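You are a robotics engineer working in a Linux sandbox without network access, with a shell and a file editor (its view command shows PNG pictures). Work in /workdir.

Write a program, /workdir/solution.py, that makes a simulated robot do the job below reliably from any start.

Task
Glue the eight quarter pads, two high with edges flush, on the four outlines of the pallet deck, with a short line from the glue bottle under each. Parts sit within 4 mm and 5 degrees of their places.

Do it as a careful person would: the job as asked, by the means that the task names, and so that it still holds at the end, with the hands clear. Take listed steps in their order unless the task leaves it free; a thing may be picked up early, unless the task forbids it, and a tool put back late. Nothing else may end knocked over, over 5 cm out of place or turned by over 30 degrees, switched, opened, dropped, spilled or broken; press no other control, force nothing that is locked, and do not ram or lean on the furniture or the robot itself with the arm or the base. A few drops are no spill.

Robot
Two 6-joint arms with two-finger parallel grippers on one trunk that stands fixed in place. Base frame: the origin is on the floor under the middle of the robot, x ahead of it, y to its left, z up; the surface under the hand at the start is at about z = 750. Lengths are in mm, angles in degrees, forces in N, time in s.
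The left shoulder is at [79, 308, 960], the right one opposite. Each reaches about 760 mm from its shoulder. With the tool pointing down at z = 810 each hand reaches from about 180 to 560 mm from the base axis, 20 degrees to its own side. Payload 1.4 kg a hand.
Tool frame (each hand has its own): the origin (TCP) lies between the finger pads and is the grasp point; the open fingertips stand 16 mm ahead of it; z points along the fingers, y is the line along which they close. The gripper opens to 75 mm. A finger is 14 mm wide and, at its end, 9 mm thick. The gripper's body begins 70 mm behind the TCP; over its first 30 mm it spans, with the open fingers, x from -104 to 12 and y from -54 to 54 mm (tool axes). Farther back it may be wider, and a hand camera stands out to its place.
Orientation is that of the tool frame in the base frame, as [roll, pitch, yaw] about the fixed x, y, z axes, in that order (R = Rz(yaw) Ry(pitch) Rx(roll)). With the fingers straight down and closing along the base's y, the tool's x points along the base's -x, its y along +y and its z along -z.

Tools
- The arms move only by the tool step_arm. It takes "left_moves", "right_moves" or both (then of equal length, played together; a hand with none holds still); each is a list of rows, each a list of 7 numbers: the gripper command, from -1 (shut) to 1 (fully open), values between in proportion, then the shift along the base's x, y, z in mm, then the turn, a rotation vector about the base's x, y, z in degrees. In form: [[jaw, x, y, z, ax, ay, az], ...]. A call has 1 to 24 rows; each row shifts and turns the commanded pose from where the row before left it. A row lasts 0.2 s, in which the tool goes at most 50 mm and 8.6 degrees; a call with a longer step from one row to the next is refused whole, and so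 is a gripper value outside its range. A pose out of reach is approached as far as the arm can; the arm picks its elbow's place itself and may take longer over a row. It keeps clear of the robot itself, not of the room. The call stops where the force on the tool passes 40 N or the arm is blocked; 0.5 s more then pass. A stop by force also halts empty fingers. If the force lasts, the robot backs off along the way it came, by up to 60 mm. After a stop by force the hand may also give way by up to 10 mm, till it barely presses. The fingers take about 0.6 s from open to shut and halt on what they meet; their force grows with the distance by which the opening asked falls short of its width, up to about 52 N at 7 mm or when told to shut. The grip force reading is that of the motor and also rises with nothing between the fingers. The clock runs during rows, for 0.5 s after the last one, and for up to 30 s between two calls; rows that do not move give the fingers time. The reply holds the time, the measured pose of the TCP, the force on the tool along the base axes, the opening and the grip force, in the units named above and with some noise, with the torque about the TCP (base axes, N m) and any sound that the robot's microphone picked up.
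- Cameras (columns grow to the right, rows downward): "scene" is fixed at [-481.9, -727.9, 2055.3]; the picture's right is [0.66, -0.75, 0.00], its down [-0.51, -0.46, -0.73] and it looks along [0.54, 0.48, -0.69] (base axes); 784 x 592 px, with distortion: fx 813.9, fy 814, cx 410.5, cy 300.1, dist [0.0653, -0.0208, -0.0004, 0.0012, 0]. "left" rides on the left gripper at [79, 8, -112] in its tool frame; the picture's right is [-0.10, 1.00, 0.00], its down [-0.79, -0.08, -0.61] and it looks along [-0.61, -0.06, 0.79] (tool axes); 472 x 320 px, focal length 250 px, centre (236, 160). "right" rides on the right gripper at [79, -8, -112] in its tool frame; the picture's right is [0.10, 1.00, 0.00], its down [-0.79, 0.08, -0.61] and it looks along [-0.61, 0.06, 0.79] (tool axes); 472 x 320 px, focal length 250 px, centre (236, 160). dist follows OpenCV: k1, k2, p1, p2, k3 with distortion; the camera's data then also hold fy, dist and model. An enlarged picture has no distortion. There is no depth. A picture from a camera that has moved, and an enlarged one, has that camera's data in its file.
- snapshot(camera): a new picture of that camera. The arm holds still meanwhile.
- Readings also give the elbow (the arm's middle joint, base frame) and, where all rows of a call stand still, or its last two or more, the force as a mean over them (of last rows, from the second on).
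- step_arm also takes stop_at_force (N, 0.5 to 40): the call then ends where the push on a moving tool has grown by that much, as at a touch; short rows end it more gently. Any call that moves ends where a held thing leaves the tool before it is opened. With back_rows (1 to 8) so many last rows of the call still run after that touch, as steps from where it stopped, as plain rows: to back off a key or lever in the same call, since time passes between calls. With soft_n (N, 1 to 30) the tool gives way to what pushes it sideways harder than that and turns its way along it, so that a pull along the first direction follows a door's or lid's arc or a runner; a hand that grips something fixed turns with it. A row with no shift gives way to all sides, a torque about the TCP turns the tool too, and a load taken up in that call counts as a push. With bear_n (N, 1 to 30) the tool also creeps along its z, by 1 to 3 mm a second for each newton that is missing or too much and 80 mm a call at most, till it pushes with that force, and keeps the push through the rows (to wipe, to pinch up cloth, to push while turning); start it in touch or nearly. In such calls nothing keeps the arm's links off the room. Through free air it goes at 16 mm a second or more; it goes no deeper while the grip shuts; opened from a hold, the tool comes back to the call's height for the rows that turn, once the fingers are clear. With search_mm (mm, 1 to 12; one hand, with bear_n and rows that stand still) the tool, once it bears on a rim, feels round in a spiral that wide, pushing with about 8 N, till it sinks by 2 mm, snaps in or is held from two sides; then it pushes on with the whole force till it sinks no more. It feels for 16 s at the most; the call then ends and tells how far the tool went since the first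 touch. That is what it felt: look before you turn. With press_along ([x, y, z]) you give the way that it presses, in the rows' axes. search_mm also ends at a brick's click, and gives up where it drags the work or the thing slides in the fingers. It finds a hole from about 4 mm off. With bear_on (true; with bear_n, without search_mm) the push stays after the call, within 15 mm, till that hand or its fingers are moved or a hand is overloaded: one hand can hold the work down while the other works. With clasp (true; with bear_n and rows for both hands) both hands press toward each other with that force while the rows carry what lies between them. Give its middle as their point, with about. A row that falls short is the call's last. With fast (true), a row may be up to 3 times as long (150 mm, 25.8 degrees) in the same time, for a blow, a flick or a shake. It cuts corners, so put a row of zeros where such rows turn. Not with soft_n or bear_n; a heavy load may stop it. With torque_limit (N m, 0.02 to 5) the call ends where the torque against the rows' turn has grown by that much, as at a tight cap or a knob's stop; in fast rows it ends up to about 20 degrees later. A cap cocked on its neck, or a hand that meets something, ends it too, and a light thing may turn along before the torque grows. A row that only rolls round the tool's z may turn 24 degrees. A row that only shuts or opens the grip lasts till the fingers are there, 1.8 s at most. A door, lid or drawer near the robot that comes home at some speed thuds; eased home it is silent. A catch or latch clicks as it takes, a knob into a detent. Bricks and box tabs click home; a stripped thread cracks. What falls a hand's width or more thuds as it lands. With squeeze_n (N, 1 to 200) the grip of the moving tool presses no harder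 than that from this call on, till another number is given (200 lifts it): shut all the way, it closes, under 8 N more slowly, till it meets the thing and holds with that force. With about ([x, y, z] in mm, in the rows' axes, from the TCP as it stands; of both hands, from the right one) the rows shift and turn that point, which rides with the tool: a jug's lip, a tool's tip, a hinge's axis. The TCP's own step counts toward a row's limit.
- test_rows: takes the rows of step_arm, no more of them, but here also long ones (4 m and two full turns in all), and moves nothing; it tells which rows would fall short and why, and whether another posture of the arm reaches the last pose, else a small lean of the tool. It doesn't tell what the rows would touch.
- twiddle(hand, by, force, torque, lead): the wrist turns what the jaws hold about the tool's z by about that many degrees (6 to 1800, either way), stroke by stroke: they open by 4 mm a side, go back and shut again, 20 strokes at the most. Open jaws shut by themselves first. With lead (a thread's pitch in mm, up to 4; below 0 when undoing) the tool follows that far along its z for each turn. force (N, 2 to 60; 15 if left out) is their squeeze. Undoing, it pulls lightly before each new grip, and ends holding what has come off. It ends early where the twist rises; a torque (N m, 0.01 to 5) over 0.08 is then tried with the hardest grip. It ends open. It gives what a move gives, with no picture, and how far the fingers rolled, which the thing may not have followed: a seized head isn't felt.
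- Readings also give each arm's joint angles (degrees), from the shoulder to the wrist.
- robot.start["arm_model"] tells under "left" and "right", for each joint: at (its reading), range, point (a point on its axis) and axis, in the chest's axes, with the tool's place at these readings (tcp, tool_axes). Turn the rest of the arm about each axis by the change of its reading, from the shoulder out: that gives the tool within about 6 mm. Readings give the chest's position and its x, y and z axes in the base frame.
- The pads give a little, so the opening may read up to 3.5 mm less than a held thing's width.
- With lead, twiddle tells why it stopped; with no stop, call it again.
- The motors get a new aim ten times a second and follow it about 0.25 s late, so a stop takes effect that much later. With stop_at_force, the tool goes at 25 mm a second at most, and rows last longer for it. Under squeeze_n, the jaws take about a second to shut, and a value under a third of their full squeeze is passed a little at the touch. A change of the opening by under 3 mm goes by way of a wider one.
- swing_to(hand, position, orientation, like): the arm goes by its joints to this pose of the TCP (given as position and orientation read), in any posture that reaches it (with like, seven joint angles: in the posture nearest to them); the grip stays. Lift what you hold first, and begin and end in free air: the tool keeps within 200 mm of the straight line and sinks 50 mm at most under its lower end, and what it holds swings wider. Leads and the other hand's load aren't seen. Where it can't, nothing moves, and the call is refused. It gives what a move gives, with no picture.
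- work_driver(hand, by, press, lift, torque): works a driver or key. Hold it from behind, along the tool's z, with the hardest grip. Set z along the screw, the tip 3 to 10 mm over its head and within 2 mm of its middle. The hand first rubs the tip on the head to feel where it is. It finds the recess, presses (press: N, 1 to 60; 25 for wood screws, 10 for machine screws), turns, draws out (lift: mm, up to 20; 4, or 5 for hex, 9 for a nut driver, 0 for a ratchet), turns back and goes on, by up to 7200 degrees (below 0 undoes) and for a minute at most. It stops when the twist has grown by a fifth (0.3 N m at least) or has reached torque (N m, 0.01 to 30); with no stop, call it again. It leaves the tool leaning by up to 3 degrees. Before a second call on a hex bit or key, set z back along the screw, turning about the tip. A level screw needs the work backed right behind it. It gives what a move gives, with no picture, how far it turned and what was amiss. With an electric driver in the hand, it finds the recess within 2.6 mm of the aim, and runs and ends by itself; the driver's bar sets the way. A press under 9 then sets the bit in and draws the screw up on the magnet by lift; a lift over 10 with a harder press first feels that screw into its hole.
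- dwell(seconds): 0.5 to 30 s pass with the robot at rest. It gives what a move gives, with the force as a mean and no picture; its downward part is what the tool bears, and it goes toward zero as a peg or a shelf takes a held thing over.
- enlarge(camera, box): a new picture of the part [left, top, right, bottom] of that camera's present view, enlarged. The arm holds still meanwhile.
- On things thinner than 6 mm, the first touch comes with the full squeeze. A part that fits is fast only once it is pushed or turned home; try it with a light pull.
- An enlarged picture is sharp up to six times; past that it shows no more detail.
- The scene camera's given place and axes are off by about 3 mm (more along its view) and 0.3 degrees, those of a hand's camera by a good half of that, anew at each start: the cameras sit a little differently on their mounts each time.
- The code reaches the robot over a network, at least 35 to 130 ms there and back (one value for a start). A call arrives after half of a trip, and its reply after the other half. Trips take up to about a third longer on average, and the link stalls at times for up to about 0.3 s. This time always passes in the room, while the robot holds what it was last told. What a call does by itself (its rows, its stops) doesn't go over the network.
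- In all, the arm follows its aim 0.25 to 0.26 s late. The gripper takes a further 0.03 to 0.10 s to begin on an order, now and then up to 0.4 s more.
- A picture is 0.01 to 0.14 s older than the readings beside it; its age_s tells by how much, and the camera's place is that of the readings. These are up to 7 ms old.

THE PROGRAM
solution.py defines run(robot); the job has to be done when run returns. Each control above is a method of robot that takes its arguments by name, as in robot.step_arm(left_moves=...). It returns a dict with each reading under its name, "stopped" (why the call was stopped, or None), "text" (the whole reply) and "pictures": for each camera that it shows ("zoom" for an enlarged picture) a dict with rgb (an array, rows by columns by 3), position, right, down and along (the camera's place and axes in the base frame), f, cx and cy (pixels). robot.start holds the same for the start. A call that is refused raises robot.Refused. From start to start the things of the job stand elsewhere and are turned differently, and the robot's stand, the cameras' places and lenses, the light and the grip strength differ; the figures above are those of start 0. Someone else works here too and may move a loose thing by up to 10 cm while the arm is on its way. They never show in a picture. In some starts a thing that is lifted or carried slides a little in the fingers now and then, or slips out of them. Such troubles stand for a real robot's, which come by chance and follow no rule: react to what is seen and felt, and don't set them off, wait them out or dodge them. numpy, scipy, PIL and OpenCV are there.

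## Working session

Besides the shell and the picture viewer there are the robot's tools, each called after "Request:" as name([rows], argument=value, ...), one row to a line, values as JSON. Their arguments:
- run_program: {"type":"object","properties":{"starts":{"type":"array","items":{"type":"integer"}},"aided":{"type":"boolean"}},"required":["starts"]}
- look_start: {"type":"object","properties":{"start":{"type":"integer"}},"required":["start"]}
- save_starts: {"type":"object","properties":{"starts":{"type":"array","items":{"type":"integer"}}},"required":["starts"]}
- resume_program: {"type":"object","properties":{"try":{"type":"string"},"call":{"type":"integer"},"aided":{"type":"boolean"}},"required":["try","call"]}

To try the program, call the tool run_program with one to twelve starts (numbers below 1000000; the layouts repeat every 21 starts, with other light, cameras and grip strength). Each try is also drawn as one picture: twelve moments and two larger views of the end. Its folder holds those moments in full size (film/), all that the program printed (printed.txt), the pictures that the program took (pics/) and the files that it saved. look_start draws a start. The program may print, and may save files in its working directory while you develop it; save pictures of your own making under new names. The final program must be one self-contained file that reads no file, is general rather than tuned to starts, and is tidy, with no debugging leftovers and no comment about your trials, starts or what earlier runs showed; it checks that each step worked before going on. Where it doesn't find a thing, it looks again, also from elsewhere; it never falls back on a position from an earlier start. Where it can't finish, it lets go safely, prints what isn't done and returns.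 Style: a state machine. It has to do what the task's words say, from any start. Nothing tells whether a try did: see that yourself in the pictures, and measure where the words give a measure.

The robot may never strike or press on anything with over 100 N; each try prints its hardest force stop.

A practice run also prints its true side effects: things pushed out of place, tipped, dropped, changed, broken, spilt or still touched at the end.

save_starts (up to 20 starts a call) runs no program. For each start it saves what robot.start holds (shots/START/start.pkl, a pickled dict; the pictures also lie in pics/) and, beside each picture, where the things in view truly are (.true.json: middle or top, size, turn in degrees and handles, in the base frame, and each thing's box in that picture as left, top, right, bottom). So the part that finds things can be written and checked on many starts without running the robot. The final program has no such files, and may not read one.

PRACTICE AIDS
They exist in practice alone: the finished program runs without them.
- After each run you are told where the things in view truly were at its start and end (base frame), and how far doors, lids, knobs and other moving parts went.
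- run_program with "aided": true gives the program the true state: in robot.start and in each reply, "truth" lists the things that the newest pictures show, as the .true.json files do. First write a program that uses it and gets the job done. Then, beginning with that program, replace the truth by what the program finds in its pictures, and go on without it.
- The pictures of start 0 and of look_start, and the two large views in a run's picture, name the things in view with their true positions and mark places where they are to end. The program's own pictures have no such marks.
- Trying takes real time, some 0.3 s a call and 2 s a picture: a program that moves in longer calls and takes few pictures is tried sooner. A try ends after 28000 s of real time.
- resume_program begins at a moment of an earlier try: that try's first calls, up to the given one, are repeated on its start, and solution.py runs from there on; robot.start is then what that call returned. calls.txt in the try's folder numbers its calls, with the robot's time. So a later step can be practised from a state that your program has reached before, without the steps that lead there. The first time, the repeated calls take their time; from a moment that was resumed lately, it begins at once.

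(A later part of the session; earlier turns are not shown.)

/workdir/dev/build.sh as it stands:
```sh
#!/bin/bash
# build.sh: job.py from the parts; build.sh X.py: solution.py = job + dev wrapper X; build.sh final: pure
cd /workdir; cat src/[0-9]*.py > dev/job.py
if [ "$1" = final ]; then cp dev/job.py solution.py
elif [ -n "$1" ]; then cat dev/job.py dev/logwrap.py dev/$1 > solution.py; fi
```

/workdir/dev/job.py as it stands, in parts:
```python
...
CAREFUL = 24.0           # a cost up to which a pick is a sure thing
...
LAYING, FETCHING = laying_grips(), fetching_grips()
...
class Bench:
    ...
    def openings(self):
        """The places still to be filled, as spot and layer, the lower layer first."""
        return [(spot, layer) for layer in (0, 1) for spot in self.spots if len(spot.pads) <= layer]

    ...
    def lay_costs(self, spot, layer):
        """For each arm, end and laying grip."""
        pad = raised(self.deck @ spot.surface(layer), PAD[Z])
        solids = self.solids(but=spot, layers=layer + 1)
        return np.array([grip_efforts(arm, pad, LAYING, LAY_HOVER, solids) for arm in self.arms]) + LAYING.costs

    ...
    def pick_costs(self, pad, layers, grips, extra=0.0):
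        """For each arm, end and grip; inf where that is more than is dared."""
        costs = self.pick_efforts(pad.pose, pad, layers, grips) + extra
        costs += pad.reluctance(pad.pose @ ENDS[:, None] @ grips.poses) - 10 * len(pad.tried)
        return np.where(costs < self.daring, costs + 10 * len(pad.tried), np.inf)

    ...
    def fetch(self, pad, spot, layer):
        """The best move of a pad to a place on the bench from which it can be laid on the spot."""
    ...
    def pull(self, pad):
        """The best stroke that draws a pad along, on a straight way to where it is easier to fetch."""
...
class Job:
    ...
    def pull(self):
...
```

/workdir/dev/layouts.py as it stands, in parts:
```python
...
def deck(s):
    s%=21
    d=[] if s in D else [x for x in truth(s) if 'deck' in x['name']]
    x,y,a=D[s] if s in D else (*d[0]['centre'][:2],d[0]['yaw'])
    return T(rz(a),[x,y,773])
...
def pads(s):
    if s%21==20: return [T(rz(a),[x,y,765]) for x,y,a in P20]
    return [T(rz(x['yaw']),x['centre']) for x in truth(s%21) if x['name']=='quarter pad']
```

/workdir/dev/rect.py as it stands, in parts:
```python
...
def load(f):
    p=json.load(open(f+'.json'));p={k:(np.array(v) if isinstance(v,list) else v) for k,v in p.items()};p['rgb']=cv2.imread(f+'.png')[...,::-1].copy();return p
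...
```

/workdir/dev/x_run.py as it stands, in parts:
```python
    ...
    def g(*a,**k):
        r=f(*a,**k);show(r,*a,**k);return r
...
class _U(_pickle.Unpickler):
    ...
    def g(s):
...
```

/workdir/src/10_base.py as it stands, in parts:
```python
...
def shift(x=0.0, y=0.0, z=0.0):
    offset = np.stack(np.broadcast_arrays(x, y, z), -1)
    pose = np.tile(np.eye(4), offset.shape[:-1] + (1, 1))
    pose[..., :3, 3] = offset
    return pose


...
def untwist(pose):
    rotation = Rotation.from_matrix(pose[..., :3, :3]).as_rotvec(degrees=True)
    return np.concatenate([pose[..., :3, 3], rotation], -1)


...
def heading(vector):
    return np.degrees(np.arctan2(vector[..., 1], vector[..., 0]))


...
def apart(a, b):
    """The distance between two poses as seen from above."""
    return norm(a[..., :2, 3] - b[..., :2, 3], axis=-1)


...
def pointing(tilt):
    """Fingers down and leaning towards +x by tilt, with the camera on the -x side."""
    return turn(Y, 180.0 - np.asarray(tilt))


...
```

```bash
cd /workdir; cat src/50_job*
```

```text
# --------------------------------------------------------------------------------------- the job

WET = 210.0          # seconds for which a line of glue is trusted to be wet
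SETTING = 7.0        # seconds for which a laid pad is held still
LOW_HOVER = 9.0
LOOKOUTS = ((-290, -30), (-290, 190), (-70, 210), (290, 200), (290, -30))    # in the deck's frame
MOST_STEPS, MOST_TROUBLES, MOST_SURVEYS = 220, 25, 3


class Job:
    """The state machine. Each state is a method that returns the next state, or None at the end."""

    def __init__(self, robot):
        self.arms = [Arm(robot, "left"), Arm(robot, "right")]
        self.arm = self.arms[0]      # the one at work
        self.bench = None
        self.sightings = []
        self.postures = {}           # while calibrating: the joint angles each arm has looked from
        self.task = None             # the Move, Pull or Gluing under way
        self.holding = None          # "pad" or "bottle"
        self.in_hand = None          # the held thing's pose in the tool frame
        self.picked_at = None        # the tool's pose above the place where the held pad lay
        self.lookouts_used = []
        self.surveys = 0
        self.state = self.find_deck

    def run(self):
        troubles = 0
        for _ in range(MOST_STEPS):
            try:
                self.state = self.state()
            except Trouble as trouble:
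                print(f"{self.state.__name__}: {trouble}")
                troubles += 1
                self.state = self.recover if troubles < MOST_TROUBLES else None
            if self.state is None:
                break
        self.withdraw()

    # -- helpers

    @property
    def now(self):
        return max(arm.reply["time_s"] for arm in self.arms)

    def airways(self):
        return self.bench.airways(self.holding != "bottle") if self.bench else [SHELF, ground(930.0)]

    def park(self, arm):
        if norm(arm.pose[:3, 3] - arm.rest[:3, 3]) > 40:
            arm.travel(arm.rest, self.airways())

    def use(self, arm):
        """Put an arm to work, with the other one out of its way."""
        for other in self.arms:
            if other is not arm:
                self.park(other)
        self.arm = arm
        return arm

    def look_at(self, target, arms=None, spans=(270, 330, 400, 480), afresh=False):
        """A picture of a place by the handiest arm; `afresh`, from where none was taken yet."""
        choices = []
        for arm in arms or self.bench.arms:
            poses, joints, cost = self.bench.viewpoints(arm, target, spans)
            cost = cost + 0.06 * norm(joints - arm.q, axis=1) + 8 * (arm is not self.arm)
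            for used in self.lookouts_used if afresh else ():
                cost += 40 * np.exp(-norm(step_between(poses, used[None]) * [1, 1, 1, 2, 2, 2], axis=1) / 90)
            choices += [(c, arm, pose) for c, pose in zip(cost, poses)]
        if not choices:
            raise Trouble("no place to look from")
        _, arm, pose = min(choices, key=lambda choice: choice[0])
        self.lookouts_used.append(pose)
        self.use(arm).travel(pose, self.airways())
        return arm.look()

    def add_sighting(self, view, guesses):
        """Calibrate with one more picture of the bare deck; returns its pose, or None if it isn't seen."""
        for guess in guesses:
            fit = fit_deck(view, guess)
            if fit:
                seen = inv(view.camera) @ fit.pose
                self.sightings.append(Sighting(self.arm, view.reading, self.arm.rising, seen, inv(fit.information)))
                return calibrate(self.arms, self.sightings, self.bench.deck if self.bench else levelled(fit.pose, DECK_TOP))
        return None

    def take_hold(self, thing, pose, slack=2.5):
        """Shut the fingers on a pad or the bottle, which is at that pose."""
        arm = self.arm
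        width, squeeze = (2 * PAD[Y], 30.0) if thing == "pad" else (2 * BOTTLE_RADIUS, 200.0)
        arm.grip(0.0, squeeze)
        if not width - 5 < arm.opening < width + slack:
            raise Trouble(f"the fingers shut to {arm.opening:.0f} mm, not on the {thing}")
        self.holding = thing
        self.set_in_hand(inv(arm.pose) @ pose)

    def set_in_hand(self, pose):
        self.in_hand = pose
        self.arm.load = held(PAD_BALLS, pose, 0.2, (0, 0, 0)) if self.holding == "pad" else held(BOTTLE_BALLS, pose, 1.7, (0, 0, 80))

    def look_at_hold(self):
        view = self.arm.look()
        if self.arm.opening < 35:
            raise Trouble(f"the {self.holding} has left the fingers")
        return view

    def gauge_bottle(self):
        """Measure how the bottle sits in the fingers; returns whether that is still a good hold."""
        view = self.look_at_hold()
        fit = fit_held_bottle(view, view.tool @ self.in_hand)
        if not fit:
            raise Trouble("can't make out the bottle in the fingers")
        self.set_in_hand(inv(view.tool) @ fit.pose)
        slid = step_between(self.task.grip, inv(self.in_hand))
        return norm(slid[:3]) < 11 and norm(slid[3:]) < 8

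    def held_shape(self, view):
        return shape_of(Solid(view.tool @ self.in_hand, PAD + 1))

    def tool_for(self, pose):
        """The tool's pose that puts the held thing at that pose."""
        return pose @ inv(self.in_hand)

    def let_go(self, opening):
        self.holding = self.in_hand = self.arm.load = None
        self.arm.grip(opening)
        if self.arm.opening < opening - 6:
            raise Trouble("the fingers don't open")

    def is_wet(self, spot):
        return self.now - spot.glued_at < WET

    # -- states: getting to know the bench

    def find_deck(self):
        for bearing, tilt, arm in product((-25.0, 25.0, -65.0), (-2.0, -22.0), self.arms):
            pose = arm.motors.stand @ turn(Z, bearing * arm.side) @ shift(290.0, 0.0, 130.0) @ pointing(tilt)
            self.use(arm).travel(pose, self.airways())
            view = arm.look()
            deck = self.add_sighting(view, deck_candidates(view))
            if deck is not None:
                self.bench = Bench(deck, [arm for arm in self.arms if apart(arm.motors.stand, deck) < 670])
                return self.calibrate
        print("The pallet deck is nowhere to be seen.")
        return None

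    def calibrate(self):
        bench = self.bench
        for arm in sorted(bench.arms, key=lambda arm: arm is not self.arm):
            poses, joints, _ = bench.viewpoints(arm, bench.deck, (310, 350, 400))
            tried = self.postures.setdefault(arm, [arm.q])
            while len(poses) and sum(s.arm is arm for s in self.sightings) < 7 and len(tried) < 12:
                best = np.min([norm((joints - q) * [1, 1, 1, 1, 1, 0.5], axis=1) for q in tried], 0).argmax()
                tried.append(joints[best])
                self.use(arm).travel(poses[best], self.airways())
                view = arm.look()
                deck = self.add_sighting(view, [bench.deck, *deck_candidates(view)[:1]])
                bench.deck = bench.deck if deck is None else deck
        arms = [arm for arm in bench.arms if sum(s.arm is arm for s in self.sightings) >= 3]
        self.postures = {}
        if not arms:
            self.bench, self.sightings = None, []
            raise Trouble("the deck was seen too seldom")
        self.bench = Bench(bench.deck, arms)
        return self.survey

    def survey(self):
        bench = self.bench
        self.surveys += 1
        targets = [bench.frame @ shift(x, y, 2 * PAD[Z]) for x, y in LOOKOUTS]
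        if bench.bottle is None:
            targets.insert(0, bench.frame @ shift(0.0, 130.0, 100.0))
        while targets and not self.all_found():
            view = self.look_at(targets.pop(0), spans=(330, 400, 480), afresh=self.surveys > 1)
            if bench.bottle is None:
                fit = find_bottle(view, bench.deck)
                bench.bottle = fit and shift(*fit.pose[:2, 3], HOLDER_FLOOR)
            bench.note(view)
            targets.sort(key=lambda target: apart(target, self.arm.pose))
        for pad in [pad for pad in bench.loose if pad not in bench.sure_pads()]:
            bench.note(self.look_at(raised(pad.pose, PAD[Z]), afresh=True))
        bench.loose = bench.sure_pads()
        return self.plan

    def all_found(self):
        return self.bench.bottle is not None and len(self.bench.sure_pads()) >= len(self.bench.openings())

    # -- states: choosing what to do

    def plan(self):
        bench = self.bench
        if not bench.openings():
            return None
        if not self.all_found() and self.surveys < MOST_SURVEYS:
            return self.survey
        self.task = bench.next_task(sorted(filter(self.is_wet, bench.spots), key=lambda spot: spot.glued_at))
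        return {Move: self.pick, Pull: self.pull, Gluing: self.take_bottle}.get(type(self.task))

    # -- states: the pads

    def pull(self):
        bench, pad = self.bench, self.task.pad
        planned = pad.pose
        bench.note(self.look_at(raised(pad.pose, PAD[Z]), [self.task.arm]))
        if pad not in bench.loose or apart(pad.pose, planned) > 12:
            return self.plan
        arm, before = self.use(self.task.arm), nearer_end(pad.pose, planned)
        start, end = before @ inv(planned) @ self.task.start, before @ inv(planned) @ self.task.end
        pad.tried += (start,)
        arm.jaw = 0.0
        arm.travel(raised(start, 30.0), self.airways())
        arm.settle(raised(start, 30.0), 2.0)
        press = dict(push=(0, 0, -self.task.force), at=(0, 0, FINGERTIP))
        arm.line(start, speed=8.0, **press)
        arm.line(end, speed=6.0, **press)
        arm.line(raised(arm.pose, 40.0))
        arm.jaw = OPEN
        pad.pose, pad.seen_from = shift(*self.task.way * self.task.length) @ before, np.inf
        bench.note(self.look_at(raised(pad.pose, PAD[Z]), [arm]))
        if apart(pad.pose, before) > 4:
            pad.tried = ()
        return self.plan

    def pick(self):
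        bench, move = self.bench, self.task
        arm, pad, start = self.use(move.arm), move.pad, move.start
        arm.jaw = (LAYING if move.spot else FETCHING).opening
        arm.travel(raised(start @ move.grip, PICK_HOVER), self.airways())
        view = arm.look()
        fit = fit_pad(view, start, reaches=(20, 12, 8, 5, 3, 2.5))
        bench.note(view)
        if not fit:
            pad.hits, pad.seen_from, pad.tried = 0, np.inf, (*pad.tried, start @ move.grip)
            return self.plan
        if apart(fit.pose, start) > 15:
            return self.plan
        if pad not in bench.loose:
            bench.loose.append(pad)
        pad.pose = start = levelled(fit.pose, fit.pose[Z, 3])
        goal = start @ move.grip
        pad.tried += (goal,)
        if not np.isfinite(arm.effort(goal[None], arm.jaw - 4, bench.solids(but=pad))[0]):
            return self.plan
        arm.line(raised(goal, 32.0))
        arm.settle(raised(goal, 32.0), 2.0)
        if pad_has_slid(arm.look(), start, 7.0):
            arm.line(raised(goal, PICK_HOVER))
            return self.plan
        arm.line(goal, speed=10.0)
        if arm.pose[Z, 3] > goal[Z, 3] + 8:
            raise Trouble("the fingers don't get down beside the pad")
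        arm.settle(goal, 3.0)
        self.take_hold("pad", start, 2.5 if move.spot else 15.0)
        bench.loose.remove(pad)
        self.picked_at, self.surveys = raised(goal, PICK_HOVER), 0
        arm.line(self.picked_at)
        return self.gauge_pad if move.spot else self.set_down

    def gauge_pad(self):
        """Measure how the pad sits in the fingers; its edges show best over the bare bench."""
        if apart(self.arm.pose, self.picked_at) > 20:
            self.arm.travel(self.picked_at, self.airways())
        view = self.look_at_hold()
        fit = fit_held_pad(view, view.tool @ self.in_hand)
        if not fit:
            raise Trouble("can't make out the pad in the fingers")
        self.set_in_hand(inv(view.tool) @ fit.pose)
        return self.lay

    def set_down(self):
        arm, bench, goal = self.arm, self.bench, self.task.goal
        arm.travel(raised(self.tool_for(goal), PICK_HOVER), self.airways())
        view = self.look_at_hold()
        bench.note(view, [self.held_shape(view)])
        if distance(apply(goal, rim(PAD, 20.0)[0]), bench.solids()).min() < 6:
            raise Trouble("the place for the pad is taken")
        arm.line(raised(self.tool_for(goal), LOW_HOVER))
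        arm.line(raised(self.tool_for(goal), -1.0), speed=5.0, push=(0, 0, -1))
        pad = Loose(levelled(arm.pose @ self.in_hand, goal[Z, 3]), 400.0, 2)
        self.let_go(OPEN)
        bench.loose.append(pad)
        arm.line(raised(arm.pose, PICK_HOVER))
        bench.note(arm.look())
        return self.plan

    def lay(self):
        arm, bench, spot, goal = self.arm, self.bench, self.task.spot, self.task.goal
        level = np.array([1, 1, 0, 0, 0, 1])
        if spot.pads:
            goal = goal @ twist(0.5 * level * untwist(inv(goal) @ nearer_end(spot.pads[-1], goal)))
        deck, bias = bench.deck, np.zeros(6)

        def measure_error(tolerance):
            """How far the pad is from its place; None if it has slid in the fingers."""
            nonlocal deck
            for _ in range(2):
                view = self.look_at_hold()
                if pad_has_slid(view, view.tool @ self.in_hand, tolerance):
                    arm.line(raised(self.tool_for(deck @ goal), LAY_HOVER))
                    return None
                seen = bench.sight(view, spot, deck, [self.held_shape(view)])
                if seen is not None:
                    deck = seen
                    return untwist(inv(deck @ goal) @ view.tool @ self.in_hand)
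                arm.wait(0.5)
            raise Trouble("the deck isn't where it was")

        def aim():
            return self.tool_for(deck @ goal @ twist(bias))

        arm.travel(raised(aim(), LAY_HOVER), self.airways())
        if measure_error(2.0) is None:
            return self.gauge_pad
        for attempt in range(5):
            arm.line(arm.above(aim(), LOW_HOVER), speed=12.0)
            if measure_error(2.0 if attempt == 0 else 4.0) is None:
                return self.gauge_pad
            arm.touch_down(aim(), 2.0)
            error = measure_error(6.0)
            if error is None:
                return self.gauge_pad
            if norm(error[:2]) < 1.6 + 0.25 * attempt and abs(error[5]) < 2 and error[Z] < 2.5:
                break
            bias -= 0.4 * error * level
            arm.line(raised(arm.pose, LOW_HOVER + 10), speed=12.0)
        else:
            raise Trouble("the pad doesn't come down on its place")
        arm.wait(SETTING)
        spot.pads.append(goal @ twist(error * level))
        spot.glued_at, spot.strokes, spot.white = -np.inf, 0, 0
        self.let_go(LAYING.opening)
        arm.line(raised(arm.pose, PICK_HOVER))
        bench.sight(arm.look(), spot, deck)
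        return self.plan

    # -- states: the glue

    def take_bottle(self):
        bench, plan = self.bench, self.task
        arm, standoff = self.use(plan.arm), plan.grip @ shift(z=-BOTTLE_STANDOFF)
        arm.jaw = OPEN
        arm.travel(plan.take @ standoff, self.airways())
        fit = fit_bottle(arm.look(), plan.take, reaches=(20, 12, 8, 5, 3, 2.5), share=0.6)
        if not fit:
            bench.bottle = None
            raise Trouble("the bottle isn't where it was")
        take = flat(*fit.pose[:2, 3], HOLDER_FLOOR, heading(plan.take[:3, X]))
        bench.bottle = take
        arm.line(take @ standoff, take @ plan.grip, speed=14.0)
        arm.settle(take @ plan.grip, 2.0)
        self.take_hold("bottle", take)
        arm.line(raised(arm.pose, BOTTLE_HOVER), speed=10.0)
        return self.draw_lines if self.gauge_bottle() else self.return_bottle

    def draw_lines(self):
        arm, plan = self.arm, self.task

        def tool(tip, height):
            pose = raised(tip, height) @ plan.grip
            return shift(*(raised(tip, height) - pose @ self.in_hand)[:3, 3]) @ pose

        for spot, start, end in plan.strokes:
            arm.travel(tool(start, GLUE_HOVER), self.airways())
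            if not self.gauge_bottle():
                break
            arm.line(tool(start, 5.0), speed=10.0)
            arm.settle(tool(start, 5.0), 1.5)
            press = dict(push=(0, 0, -4.0), at=self.in_hand[:3, 3])
            spot.strokes += 1
            spot.drawn_at = self.now
            arm.line(tool(start, -2.0), tool(end, -2.0), speed=3.5, **press)
            arm.line(tool(end, GLUE_HOVER), speed=10.0)
        return self.return_bottle

    def return_bottle(self):
        arm, home = self.arm, self.bench.bottle
        arm.travel(raised(self.tool_for(home), BOTTLE_HOVER), self.airways())
        self.gauge_bottle()
        arm.settle(raised(self.tool_for(home), BOTTLE_HOVER), 2.5)
        arm.line(raised(self.tool_for(home), 40.0), speed=10.0)
        arm.settle(raised(self.tool_for(home), 40.0), 2.0)
        arm.line(self.tool_for(home), speed=7.0, push=(0, 0, -1.5))
        if (arm.pose @ self.in_hand)[Z, 3] > HOLDER_FLOOR + 7:
            raise Trouble("the bottle doesn't go down into its holder")
        self.let_go(OPEN)
        arm.line(arm.pose @ shift(z=-BOTTLE_STANDOFF), speed=14.0)
        if not fit_bottle(arm.look(), home, (6, 6, 3, 3, 3, 0), (12, 8, 5, 3, 2.5), 0.6):
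            self.bench.bottle = None
            raise Trouble("the bottle doesn't stand in its holder")
        return self.inspect_glue

    def inspect_glue(self):
        bench = self.bench
        unchecked = [spot for spot in bench.spots if spot.drawn_at]
        for attempt in range(7):
            if unchecked:
                unchecked.append(unchecked.pop(0))
                view = self.look_at(bench.deck @ unchecked[0].surface(), afresh=attempt > 3)
                deck = bench.sight(view, unchecked[0], bench.deck)
                for spot in list(unchecked) if deck is not None else ():
                    mask = bench.clear_above(view, len(spot.pads))
                    if view.shows(apply(deck @ spot.surface(), rim((38, 18), 8.0)[0]), mask).all():
                        white = glue_on(view, deck @ spot.surface())
                        if (white - spot.white > 1).sum() >= 30:
                            spot.glued_at = spot.drawn_at
                        spot.white, spot.drawn_at = white, None
                        unchecked.remove(spot)
        return self.plan

    # -- states: after trouble, and at the end

    def recover(self):
        arm = self.arm
        arm.wait(0.5)
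        if self.holding and arm.opening < 35:
            self.holding = self.in_hand = arm.load = None
        if not self.holding:
            arm.grip(max(arm.jaw, LAYING.opening))
        if arm.pose[Z, 3] < 950:
            arm.line(raised(arm.pose, float(np.clip(900 - arm.pose[Z, 3], 10, 60))), speed=10.0)
        if not self.bench or self.postures:
            return self.calibrate if self.bench else self.find_deck
        if self.holding == "bottle":
            return self.return_bottle
        if self.holding == "pad":
            self.task = self.bench.putting_aside(arm, inv(self.in_hand))
            return self.set_down if self.task else None
        return self.plan

    def withdraw(self):
        try:
            for arm in sorted(self.arms, key=lambda arm: arm is not self.arm):
                self.park(arm)
            self.arm.wait(15)
        except Trouble as trouble:
            print(f"withdraw: {trouble}")
        left = len(self.bench.openings()) if self.bench else 8
        print(f"Not done: {left} of the eight pads aren't glued on." if left else "All eight pads are glued on.")


def run(robot):
    Job(robot).run()
```

```bash
cd /workdir; ls; ls dev; ls runs | tail -5; cat dev/util.py dev/ed.py dev/logwrap.py dev/t7.py dev/t6.py dev/resume.py
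```

```text
dev
pics
runs
shots
solution.py
src
start0
tmp
__pycache__
an1.pkl
an1.py
an2.py
an3.py
an4.py
an5.py
build.sh
cal.pkl
ed.py
g_collect.py
g_show.py
g_test.py
gauges.pkl
job.py
l_collect.py
l_test.py
layouts.py
lays.pkl
lib0.py
logwrap.py
reach.py
rect.py
resume.py
t1.py
t2.py
t3.py
t4.py
t5.py
t6.py
t7.py
t8.py
t_cal.py
t_deck0.py
t_det.py
t_det2.py
t_plan.py
t_sight.py
util.py
views.pkl
vis0.py
x_collect.py
x_far.py
x_look.py
x_probe.py
x_run.py
x_steps.py
021_start27
021_start31
021_start33
021_start38
021_start39
import pickle,time,sys,glob,numpy as np,cv2,layouts
sys.path.insert(0,'/workdir/tmp');from mont import mont
import job
from job import *
np.set_printoptions(precision=2,suppress=True,linewidth=170)
def log(run): return pickle.load(open(glob.glob(f'/workdir/runs/{run}*/log.pkl')[0],'rb'))
def snaps(L): return [(i,k['camera'],r['pictures'][k['camera']]) for i,(n,k,r) in enumerate(L) if n=='snapshot']
def bgr(p,t=''):
    im=np.clip(p['rgb'] if isinstance(p,dict) else p.rgb,0,255).astype(np.uint8)[...,::-1].copy();cv2.putText(im,str(t),(3,12),0,.45,(0,255,255));return im
def show(ims,cols=3,sc=1):
    m=mont(ims,cols);cv2.imwrite('/workdir/tmp/m.png',cv2.resize(m,None,fx=sc,fy=sc,interpolation=cv2.INTER_AREA))
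def dots(im,v,P,c=(0,255,0)):
    for u in v.pixels(P).reshape(-1,2): cv2.circle(im,(int(u[0]*16),int(u[1]*16)),8,c,-1,cv2.LINE_8,4)
class Fake:
    def __init__(s,L): s.start=L[0][2];s.L=L
    def snapshot(s,camera): return s.L[s.i][2]
def view_at(arm,L,i):
    arm.robot.i=i;arm.reply=[x[2] for x in L[:i] if 'time_s' in x[2]][-1];return arm.look()
def rpose(r,h):
    p=shift(*r[f'{h}_position']);p[:3,:3]=Rotation.from_euler('xyz',r[f'{h}_orientation'],degrees=True).as_matrix();return p
def joints(L,h):
    "per step_arm call of hand h: index, aims per row (joint), reading after"
    c=Chain(1 if h=='left' else -1);aim=rpose(L[0][2],h);out=[]
    for i,(n,k,r) in enumerate(L):
        if n=='step_arm' and f'{h}_moves' in k and 'text' in r:
            A=[]
            m=re.search(r'out of reach.*?row (\d+)',r['text'])
            for row in k[f'{h}_moves'][:int(m[1]) if m else 24]:
                t=twist([0,0,0,*row[4:]])@aim;t[:3,3]=aim[:3,3]+row[1:4];aim=t;A.append(aim)
            out.append((i,c.inverse(np.array(A)),c.inverse(rpose(r,h)),r))
            if r['stopped']: aim=rpose(r,h)
    return out
def views(run): return pickle.load(open(glob.glob(f'/workdir/runs/{run}*/views.pkl')[0],'rb'))
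def view_of(L,VS,i):
    d=VS[i];body=shape_of(block(np.eye(4),(-104,12),(-54,54),(-100,-70)))
    v=View(L[i][2]['pictures'][d['hand']],d['camera'],[apply(d['tool'],body),shape_of(SHELF)],[apply(d['tool'],finger(s,d['opening'])) for s in (-1,1)]);v.tool=d['tool'];v.d=d;return v
def plot(series,t='',w=600,h=120):
    im=np.full((h,w,3),255,np.uint8);lo=min(np.min(s) for s in series);hi=max(np.max(s) for s in series)+1e-6
    for s,c in zip(series,((200,0,0),(0,0,220),(0,150,0))):
        P=np.c_[np.linspace(4,w-4,len(s)),h-5-(np.array(s)-lo)/(hi-lo)*(h-10)].astype(np.int32);cv2.polylines(im,[P],False,c,1)
        for p in P: cv2.circle(im,tuple(map(int,p)),1,c,-1)
    cv2.putText(im,f'{t} {lo:.1f}..{hi:.1f}',(w//2-40,12),0,.42,(0,0,0));im[-1]=0;return im
def sub(path,a,b):
    path='/workdir/'+path;s=open(path).read();assert a in s,(path,a);open(path,'w').write(s.replace(a,b,1))
def between(path,a,b,new):
    "replace from the start of a up to (not including) b"
    path='/workdir/'+path;s=open(path).read();i=s.index(a);j=s.index(b,i+1) if b else len(s);open(path,'w').write(s[:i]+new+s[j:])
B,V,A,P,J=['src/'+n for n in ('10_base.py','20_vision.py','30_arm.py','40_plan.py','50_job.py')]


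import pickle as _pickle
np.set_printoptions(precision=2, suppress=True, linewidth=170)
class Logged:
    def __init__(s, robot):
        s.rb = robot; s.start = robot.start; s.Refused = robot.Refused; s.log = [('start', {}, robot.start)]
    def __getattr__(s, name):
        def call(**k):
            try: r = getattr(s.rb, name)(**k)
            except s.rb.Refused as e:
                s.log.append((name, k, {'refused': str(e)})); raise
            s.log.append((name, k, r)); return r
        return call
    def save(s): _pickle.dump(s.log, open('log.pkl', 'wb'))
from util import *
run=sys.argv[1];a,b=map(int,sys.argv[2:4]);L=log(run);VS=views(run)
tr=open(glob.glob(f'/workdir/runs/{run}*/trace.txt')[0]).read().split('\n')
ims=[]
for i in range(a,b+1):
    n,k,r=L[i]
    if n=='snapshot':
        d=VS[i];P=[x for x in r['truth'] if 'quarter' in x['name']]
        if d['in_hand'] is not None: last=d['tool']@d['in_hand']
        elif 'last' not in dir(): last=d['tool']
        x=min(P,key=lambda x:norm(np.array(x['centre'])-last[:3,3])) if P else None
        print(i,'true',x and (x['centre'],x['yaw'],x['tilt']),'est',untwist(last).round(1)[:3],round(d['opening'],1))
        v=view_of(L,VS,i);im=bgr(v,i)
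        if d['in_hand'] is not None and d['holding']=='pad': dots(im,v,apply(last@shift(z=15),rim(PAD,6)[0]))
        ims.append(im)
    for l in tr:
        if f'#{i} ' in l: print('   ',l[:170])
show(ims[-9:],3)
# per lay: measured error vs truth (aided runs)
from util import *
import re
def truths(L,name):
    return [(i,[x for x in r['truth'] if name in x['name']]) for i,(n,k,r) in enumerate(L) if n in('snapshot',) and 'truth' in r]
for run in sys.argv[1:]:
    L=log(run);tr=open(glob.glob(f'/workdir/runs/{run}*/trace.txt')[0]).read().split('\n')
    dk=[(i,t[0]) for i,t in truths(L,'deck') if t];P=truths(L,'quarter')
    D0=flat(*dk[0][1]['centre'][:2],773,dk[0][1]['yaw'])
    print(run,'deck',sorted({(*t['centre'][:2],t['yaw']) for i,t in dk}))
    for n,l in enumerate(tr):
        if '== pick' in l: pk=l.split('== pick')[1];tries=0
        if ' sight ' in l and '[' in l.split('err')[1]: tries+=1;er=l.split('err')[1];sg=l.split('sight')[1].split('err')[0]
        if ' laid ' in l:
            i=int(l.split('#')[1].split()[0]);k=int(l.split('laid')[1].split()[0]);m=np.array(l.split('[')[1].strip('] ').split(),float)
            d=[t for j,t in dk if j<=i][-1];D=flat(*d['centre'][:2],773,d['yaw']);S=D@shift(*OUTLINES[k])
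            c=[x for j,t in P if i-1<=j<=i+60 for x in t if norm(np.array(x['centre'][:2])-S[:2,3])<15 and abs(x['centre'][2]-773-m[2])<6]
            if not c: print('  ?',l);continue
            x=c[0];e=untwist(inv(S)@nearer_end(flat(*x['centre'],x['yaw']),S))
            print(f'  #{i} spot{k} L{int(m[2]>30)} meas {m[[0,1,5]].round(1)} true {e[[0,1,5]].round(1)} z{x["centre"][2]:.0f} t{x["tilt"]:.0f} diff {(e-m)[[0,1]].round(1)} n{tries}',re.sub(r'\[.*?\]','',pk).split('->')[0], 'fit',*sg.split()[-2:])
"resume.py RUN CALL [extra.py]: solution.py = job + wrapper, going on from the state saved at that call"
import sys,glob,pickle,base64,zlib,os
run,n=sys.argv[1],int(sys.argv[2])
d=glob.glob(f'/workdir/runs/{run}*/states.pkl')[0];name,blob=pickle.load(open(d,'rb'))[n]
os.system('/workdir/dev/build.sh x_run.py')
with open('/workdir/solution.py','a') as f:
    f.write(f'\n_RESUME=({n},{(os.environ.get("STATE") or name)!r},{base64.b64encode(zlib.compress(blob))!r})\n')
    for e in sys.argv[3:]: f.write(open(e).read())
print(os.path.basename(os.path.dirname(d)),n,name)
```

```bash
cd /workdir; tail -22 runs/021_start21/trace.txt | cut -c1-200; echo; tail -22 runs/021_start38/trace.txt | cut -c1-200; echo; cat runs/021_start25/trace.txt | cut -c1-200; ls runs/021_start21 runs/021_start21/film; nproc; free -g
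```

```text
 867.6 #491   hand [ 1.78  0.64  2.31 -0.61 -0.02  0.34] 40.3 (29, 30)
 867.6 #491 == draw_lines left
 870.2 #493   hand [ 1.92  0.37  2.32 -0.7   0.54  0.47] 40.3 (30, 30)
 879.8 #497 == return_bottle left
 882.4 #499   hand [ 1.8   0.57  2.38 -0.71  0.16  0.5 ] 40.3 (28, 30)
 891.4 #505 == inspect_glue left
 894.5 #507   sight [-2.3 -0.5  0.6 -0.  -0.1  0.6] 93 104 err 
 894.5 #507   glue 52 633
 894.5 #507 == pick left [437. 373.] t-0 b-0 r0 y-0 -> 0 5
 902.9 #513   hand [-1.08  1.23  0.24  0.03  0.02 -0.22] 52.2 (72, 72)
 904.6 #514 == gauge_pad left
 904.6 #515   hand [-1.04  0.4   0.16 -0.02 -0.14 -0.15] 52.2 (38, 39)
 904.6 #515 == lay left
 909.9 #517   SLID 2.0
 911.1 #518 == gauge_pad left
 916.3 #520   hand [-1.09  0.42  6.15 -0.06  0.72 -0.04] 51.8 (35, 40)
 916.3 #520 == lay left
 922.1 #522   sight [-0.9 -0.7  2.  -0.   0.  -0.1] 50 54 err [-2.25  0.97 43.03  0.54  0.82  0.44]
 924.2 #524   sight [-1.6 -0.4  1.8 -0.   0.1  0.1] 34 34 err [ 0.42  0.09  7.48 -0.91  0.26 -0.04]
 928.0 #528   sight [-0.6 -0.7  1.3 -0.   0.   0.1] 34 34 err [ 1.17  0.18 -1.41 -0.12  0.06 -0.06]
 938.7 #532   sight [-1.4 -1.1  2.4 -0.1  0.1 -0.2] 45 53 err 
 938.7 #532 laid 0 [-1.17 -0.18 45.    0.    0.   -0.06]

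 515.8 #290   sight [-2.6  2.2  0.1 -0.1  0.3  0.3] 41 47 err 
 515.8 #290 laid 0 [-0.08 -0.96 45.    0.    0.   -0.19]
 515.8 #290 == pick left [348. -51.] t-0 b-0 r0 y-0 -> 2 4
 530.0 #300   hand [-1.35 -1.96 -0.49  0.31 -0.44  0.09] 52.3 (72, 72)
 531.8 #301 == gauge_pad left
 531.8 #302   hand [-1.04 -0.53 -0.26  0.62 -0.18 -0.3 ] 52.3 (37, 37)
 531.8 #302 == lay left
 536.5 #304   sight [-1.2  0.4  0.1  0.1 -0.1  0.1] 61 63 err [ 1.85  0.31 45.43  0.37  0.57  0.11]
 538.7 #306   sight [-1.   0.3 -0.1  0.1 -0.1  0.1] 64 79 err [ 1.51  4.37  8.93  1.76 -0.39  0.25]
 541.5 #309   sight [-0.6  0.3 -0.2  0.1 -0.2 -0. ] 47 48 err [ 0.71  0.78  0.11 -0.1   0.15  0.37]
 552.2 #313   sight [-1.   0.2 -0.4  0.2 -0.2  0. ] 76 95 err 
 552.2 #313 laid 2 [ 0.71  0.78 45.    0.    0.    0.37]
 552.2 #313 == pick left [532. 501.] t20 b-0 r0 y-0 -> 3 12
 566.0 #322   hand [-0.18  0.08  0.28 -0.08  0.12 -0.03] 52.4 (17, 66)
 567.7 #323 == gauge_pad left
 567.7 #324   hand [ 0.04 -0.71  0.23 -0.22 -0.29  0.17] 52.4 (38, 39)
 567.7 #324 == lay left
 571.8 #326   sight [ 1.5 -0.5  0.1  0.  -0.  -0. ] 30 30 err [ 1.05  1.32 47.19  0.72 -0.14 -0.31]
 573.9 #328   sight [-0.5 -0.6 -0.1  0.1 -0.3 -0.1] 45 47 err [ 6.17  3.51 10.17  1.   -0.25  0.13]
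 578.8 #333   sight [ 0.3 -0.1 -0.4  0.1 -0.5  0.1] 33 33 err [ 1.11 -0.78  1.   -0.12  1.15 -0.06]
 589.4 #337   sight [ 1.9 -0.6 -0.4  0.1 -0.4  0.1] 43 44 err 
 589.4 #337 laid 3 [ 1.11 -0.78 45.    0.    0.   -0.06]

   0.0 #0 == find_deck left
runs/021_start21:
calls.txt
film
film.png
log.pkl
pics
printed.txt
solution.py
states.pkl
trace.txt
views.pkl

runs/021_start21/film:
00_0s.png
01_39s.png
02_69s.png
03_111s.png
04_161s.png
05_230s.png
06_294s.png
07_412s.png
08_574s.png
09_752s.png
10_835s.png
11_959s.png
2
               total        used        free      shared  buff/cache   available
Mem:               3           0           2           0           1           3
Swap:              0           0           0
```

```bash
cd /workdir; cat runs/021_start21/printed.txt; grep -E "== (pick|pull|survey|set_down)|pads|pulled|!!" runs/021_start21/trace.txt | cut -c1-200; echo; cat runs/021_start38/printed.txt;  grep -E "== (pick|pull|survey|set_down)|pads|pulled|!!" runs/021_start38/trace.txt | cut -c1-200; cat dev/t_plan.py dev/layouts.py
```

```text
Not done: 1 of the eight pads aren't glued on.
cpu 40 time 959
  86.2 #40 == survey right
 136.4 #63 pads [(636, 164, 4), (559, -157, 3), (457, -237, 2), (632, 305, 3), (700, -101, 3), (378, 402, 2), (511, 421, 3), (361, -151, 2)] bottle [647.16  38.74]
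 227.1 #112 == pick left [511. 421.] t-0 b-0 r0 y-0 -> 0 5
 271.7 #144 == pick left [378. 402.] t-0 b-0 r0 y-0 -> 2 0
 386.7 #216 == pick right [ 457. -237.] t10 b-0 r0 y-0 -> 3 12
 487.1 #277 == pick left [636. 164.] t28 b24 r0 y-0 -> 1 37
 533.8 #305 == pick left [631. 304.] t15 b-0 r-15 y0 -> [487. 377.] 60
 552.9 #316 == set_down left
 562.6 #323 == pull right [ 700. -101.] 2.0 [-77. -64.   0.] 50.0 -19
 591.6 #333 pulled [ 649. -143.  765.    0.   -0.   15.] True
 665.7 #373 == pick left [ 361. -151.] t-20 b12 r0 y-0 -> 0 27
 726.6 #407 == pick left [483. 376.] t-0 b-0 r0 y-0 -> 2 1
 764.3 #431 == pick right [ 411. -205.] t20 b-0 r0 y-0 -> 3 13
 817.3 #464 == pick left [ 559. -157.] t36 b42 r15 y-0 -> [437. 376.] 156
 843.8 #477 == set_down left
 894.5 #507 == pick left [437. 373.] t-0 b-0 r0 y-0 -> 0 5

Not done: 1 of the eight pads aren't glued on.
cpu 28 time 612
  76.7 #35 == survey left
 112.2 #55 pads [(605, -182, 3), (591, 330, 3), (738, 95, 2), (491, -162, 3), (532, 501, 2), (356, 401, 1), (366, 531, 2), (354, -90, 2)] bottle [604.25  85.56]
 207.6 #109 == pick left [591. 330.] t-20 b-0 r0 y-0 -> 0 27
 239.2 #129 == pick left [366. 531.] t20 b12 r0 y-0 -> 1 18
 273.2 #150 == pick left [354. -90.] t-0 b-0 r0 y-0 -> 2 4
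 306.2 #172 == pick right [ 491. -162.] t10 b12 r0 y-0 -> 3 11
 346.7 #195 == pick right [ 605. -182.] t0 b-0 r15 y-0 -> [351. -52.] 61
 364.2 #205 == set_down right
 375.0 #212 == pull left [738.  95.] 0.0 [ -5. -28.   0.] 18.0 -40
 402.3 #224 pulled [740.  88. 767.  -0.  -0.  31.] True
 402.3 #224 == pull left [740.  88.] 0.0 [ -5. -28.   0.] 18.0 -34
 421.2 #234 pulled [743.  80. 767.  -0.  -0.  37.] True
 485.9 #271 == pick left [356. 401.] t-0 b-0 r0 y-0 -> 0 2
 515.8 #290 == pick left [348. -51.] t-0 b-0 r0 y-0 -> 2 4
 552.2 #313 == pick left [532. 501.] t20 b-0 r0 y-0 -> 3 12
from util import *
class RB: start=pickle.load(open('../shots/0/start.pkl','rb'))
def gname(g):
    y,r,t=Rotation.from_matrix((g@inv(pointing(0)))[:3,:3]).as_euler('ZXY',degrees=True);return f'{-t:z.0f}/{-g[0,3]:z.0f}'+(f'r{r:.0f}' if abs(r)>1 else '')+(f'y{y:.0f}' if abs(y)>1 else '')
for s in map(int,sys.argv[1:]) if sys.argv[1:] else range(21):
    D=layouts.deck(s);arms=[a for a in (Arm(RB,'left'),Arm(RB,'right')) if apart(a.chain.stand,D)<670]
    b=Bench(D,arms);b.bottle=D@shift(90,180,-5);b.loose=[Loose(p,100,3) for p in layouts.pads(s)];o=[];t0=time.process_time();wet=[];tm=0
    for it in range(40):
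        if not b.openings(): break
        t=time.process_time();f=b.next_task(wet);tm=max(tm,time.process_time()-t);d='!' if b.daring>100 else ''
        if not f: o.append('STUCK'+str([p.pose[:2,3].round() for p in b.loose]));break
        if isinstance(f,Gluing): wet=[x[0] for x in f.strokes];o.append(f'{d}G{f.arm.hand[0]}{len(wet)}')
        elif isinstance(f,Pull):
            o.append(f'{d}{"P" if f.force else "H"}{f.arm.hand[0]}{f.pad.pose[:2,3].round().astype(int)}{f.length:.0f}mm@{heading(f.way):.0f}t{np.degrees(np.arccos(-f.start[2,2])):.0f}');f.pad.pose=shift(*f.way*f.length)@f.pad.pose
        elif f.spot: o.append(f'{d}{f.arm.hand[0]}{f.cost:.0f}');f.spot.pads.append(f.goal);wet.remove(f.spot);b.loose.remove(f.pad)
        else: o.append(f'{d}F{f.arm.hand[0]}{f.pad.pose[:2,3].round().astype(int)}{gname(f.grip)}');f.pad.pose=f.goal
    print(s,' '.join(o),f'| {tm:.1f} {time.process_time()-t0:.0f}s',flush=True)
from lib0 import *
D={8:(465,20,-90),10:(465,70,-90),11:(415,70,-90),12:(465,70,-90),20:(415,170,-90)}
def deck(s):
    s%=21
    d=[] if s in D else [x for x in truth(s) if 'deck' in x['name']]
    x,y,a=D[s] if s in D else (*d[0]['centre'][:2],d[0]['yaw'])
    return T(rz(a),[x,y,773])
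P20=[(339,-94,-92),(312,532,152),(420,-105,-95),(332,405,-90),(514,-92,-105),(594,214,90),(713,-81,-136),(495,466,169)]
def pads(s):
    if s%21==20: return [T(rz(a),[x,y,765]) for x,y,a in P20]
    return [T(rz(x['yaw']),x['centre']) for x in truth(s%21) if x['name']=='quarter pad']
```

View /workdir/runs/021_start21/film.png

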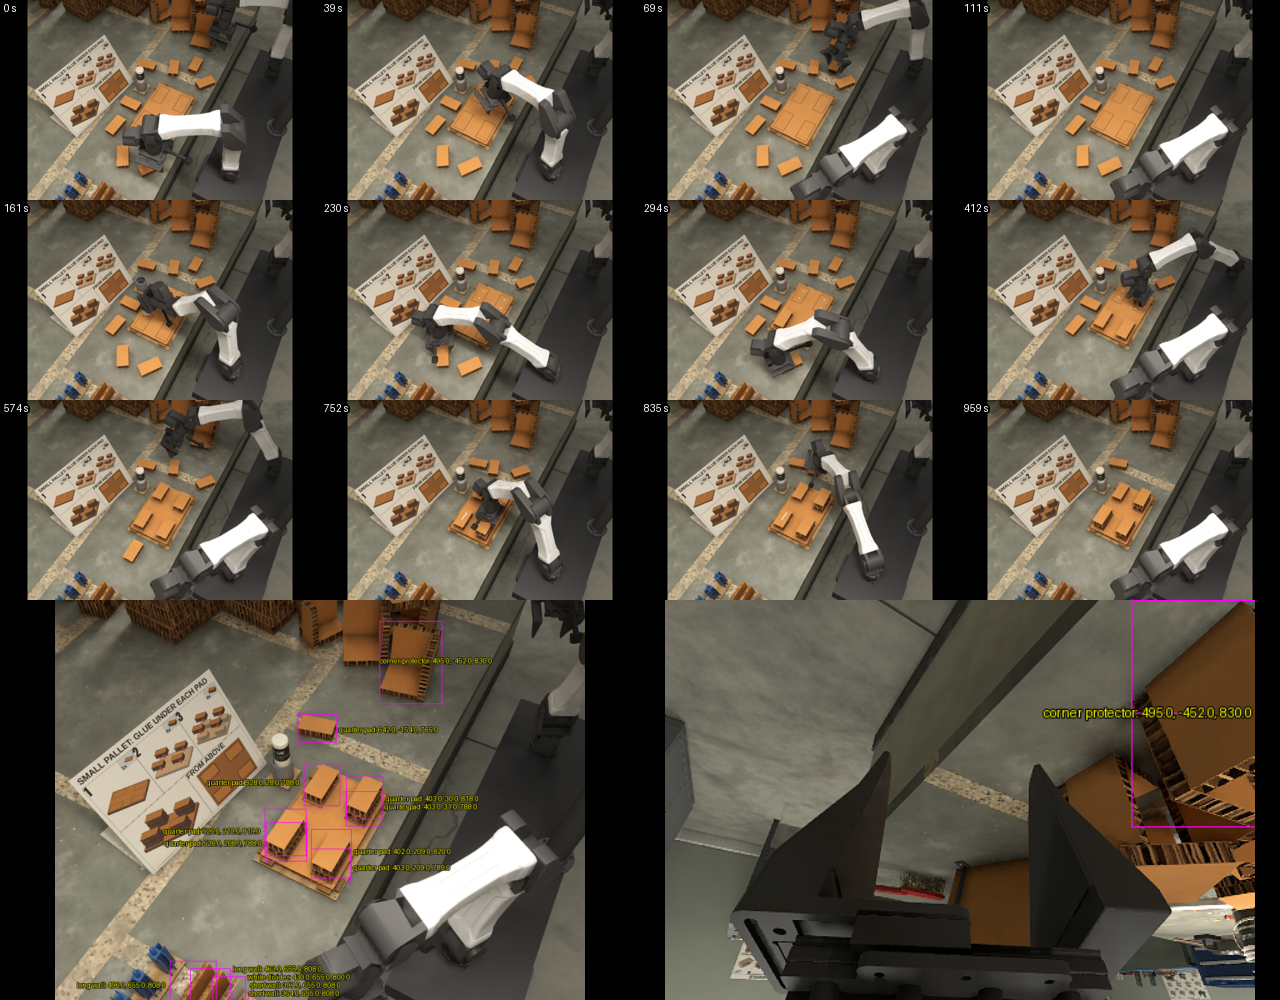

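```bash
cd /workdir/dev; ./build.sh; cat >> util.py <<'EOF'
def states(run): return pickle.load(open(glob.glob(f'/workdir/runs/{run}*/states.pkl')[0],'rb'))
def load_state(blob,robot=None):
    import io
    class U(pickle.Unpickler):
        def persistent_load(s,n): return robot if n=='robot' else getattr(job,n)
    return U(io.BytesIO(blob)).load()
def gname(g):
    y,r,t=Rotation.from_matrix((g@inv(pointing(0)))[:3,:3]).as_euler('ZXY',degrees=True);return f'{-t:z.0f}/{-g[0,3]:z.0f}'+(f'r{r:.0f}' if abs(r)>1 else '')+(f'y{y:.0f}' if abs(y)>1 else '')
EOF
cat > t9.py <<'EOF'
from util import *
for run in sys.argv[1:]:
    S=states(run);n=max(S);j=load_state(S[n][1]);b=j.bench
    print(run,n,S[n][0],[len(s.pads) for s in b.spots],[(untwist(p.pose).round(),p.hits,p.seen_from,len(p.tried)) for p in b.loose],'card',b.card_end,untwist(b.deck).round())
    for s,l in b.openings(): print('lay',b.spots.index(s),l,b.lay_costs(s,l).min((1,2)))
    for p in b.loose:
        for b.daring in (CAREFUL,np.inf):
            print('pick L',b.pick_costs(p,2,LAYING).min((1,2)),'F',b.pick_costs(p,0,FETCHING,FETCHING.costs).min((1,2)))
            s,l=b.openings()[0];f=b.fetch(p,s,l);print('fetch',f and (f.cost,f.arm.hand,gname(f.grip),f.goal[:2,3]))
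            f=b.pull(p);print('pull',f and (f.cost,f.arm.hand,f.way,f.length))
    for a in b.arms: print(a.hand,a.errors[:6],a.errors[24:])
EOF
python t9.py 021_start21 021_start38
```

```text
021_start21 532 plan [2, 1, 2, 2] [(array([ 646., -144.,  765.,   -0.,    0.,   14.]), 6, np.float64(480.50108830586754), 0)] card 55.0 [466. 126. 773.   0.   0. -89.]
lay 1 1 [21.98   inf]
pick L [ inf 2.54] F [ inf 6.87]
fetch None
pull None
pick L [ inf 2.54] F [ inf 6.87]
fetch None
pull None
left [-1.81  0.11  0.17  1.39 -1.95  3.7 ] [ 4.42  2.47 -0.95  0.5  -0.55  0.  ]
right [ 1.08 -0.59 -0.2  -3.15 -0.78 -0.84] [-4.42 -2.47 -0.77 -0.4  -0.15  0.  ]
021_start38 337 plan [2, 1, 2, 2] [(array([743.,  80., 767.,  -0.,  -0.,  37.]), 6, np.float64(637.6473642476664), 0)] card -7.511603059550509 [422. 174. 773.   0.   0. -89.]
lay 1 1 [ 9.87 43.16]
pick L [inf inf] F [inf inf]
fetch None
pull None
pick L [inf inf] F [inf inf]
fetch None
pull None
left [-0.6  -0.15  0.5  -1.68  0.24 -2.12] [ 1.49 -1.08  0.65  0.13 -0.16  0.  ]
right [ 0.38  0.06 -0.05 -3.39 -1.07 -2.51] [-1.49  1.08  0.19 -0.36 -0.66  0.  ]
```

```bash
cd /workdir/dev; time python t_plan.py 17 0 20; python - <<'EOF'
from util import *
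for s in range(21):
    D=layouts.deck(s);P=layouts.pads(s)
    d=[min(apart(p,shift(60,300)),apart(p,shift(60,-300))) for p in P]
    print(s,untwist(D).round()[[0,1,5]],len(P),[(*p[:2,3].round().astype(int).tolist(),int(heading(p[:3,0])%180),int(x)) for p,x in zip(P,d) if x>600])
EOF
```

```text
17 Gl4 l22 l17 l1 r9 Fr[ 595 -189]0/0r15 Hl[729  87]18mm@-100t60 Hl[726  69]18mm@-100t60 Pr[723  52]19mm@-140t65 Pr[708  39]19mm@-140t65 Pr[693  27]44mm@-140t65 Pr[659  -2]42mm@-160t55 Gl4 l13 r45 l3 r13 | 1.8 6s
0 Gl4 l26 l40 l5 r9 Fl[634 294]15/0r-15 Pr[ 694 -111]50mm@-140t55 Gl4 l6 r58 l1 r25 | 2.6 4s
20 Gl4 l10 l8 l0 r9 Fl[594 214]0/-20r-9 Hr[713 -81]70mm@180t60 Gl4 l2 r48 l3 r14 | 1.8 3s
0 [465. 120. -90.] 8 [(694, -111, 11, 661)]
1 [415. 120. -90.] 8 [(637, -94, 86, 612)]
2 [415. 170. -90.] 8 [(614, -50, 8, 607)]
3 [465. 120. -90.] 8 [(662, 191, 65, 611), (704, -144, 78, 662), (667, 486, 31, 634)]
4 [315. 414. -45.] 8 []
5 [415. 220. -90.] 8 [(687, 4, 171, 693)]
6 [415. 170. -90.] 8 [(649, -170, 66, 603), (686, -8, 77, 690)]
7 [315. 343. -45.] 8 []
8 [465.  20. -90.] 8 [(676, -210, 131, 622), (651, 114, 166, 619)]
9 [279. 378. -45.] 8 []
10 [465.  70. -90.] 8 [(648, -140, 175, 609), (673, 116, 35, 640)]
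11 [415.  70. -90.] 8 [(687, -168, 85, 640)]
12 [465.  70. -90.] 8 [(668, 345, 107, 609), (759, -145, 32, 715), (666, 95, 107, 639)]
13 [415. 120. -90.] 8 []
14 [415.  70. -90.] 8 []
15 [415. 220. -90.] 8 [(602, 599, 93, 619), (650, -89, 124, 626)]
16 [465.  20. -90.] 8 []
17 [415. 170. -90.] 8 [(729, 87, 25, 702)]
18 [415. 120. -90.] 8 [(654, 143, 121, 614), (724, -8, 83, 725)]
19 [415. 120. -90.] 8 [(631, -102, 54, 604)]
20 [415. 170. -90.] 8 [(713, -81, 44, 688)]
real	0m14.188s
user	0m13.568s
sys	0m0.766s
```

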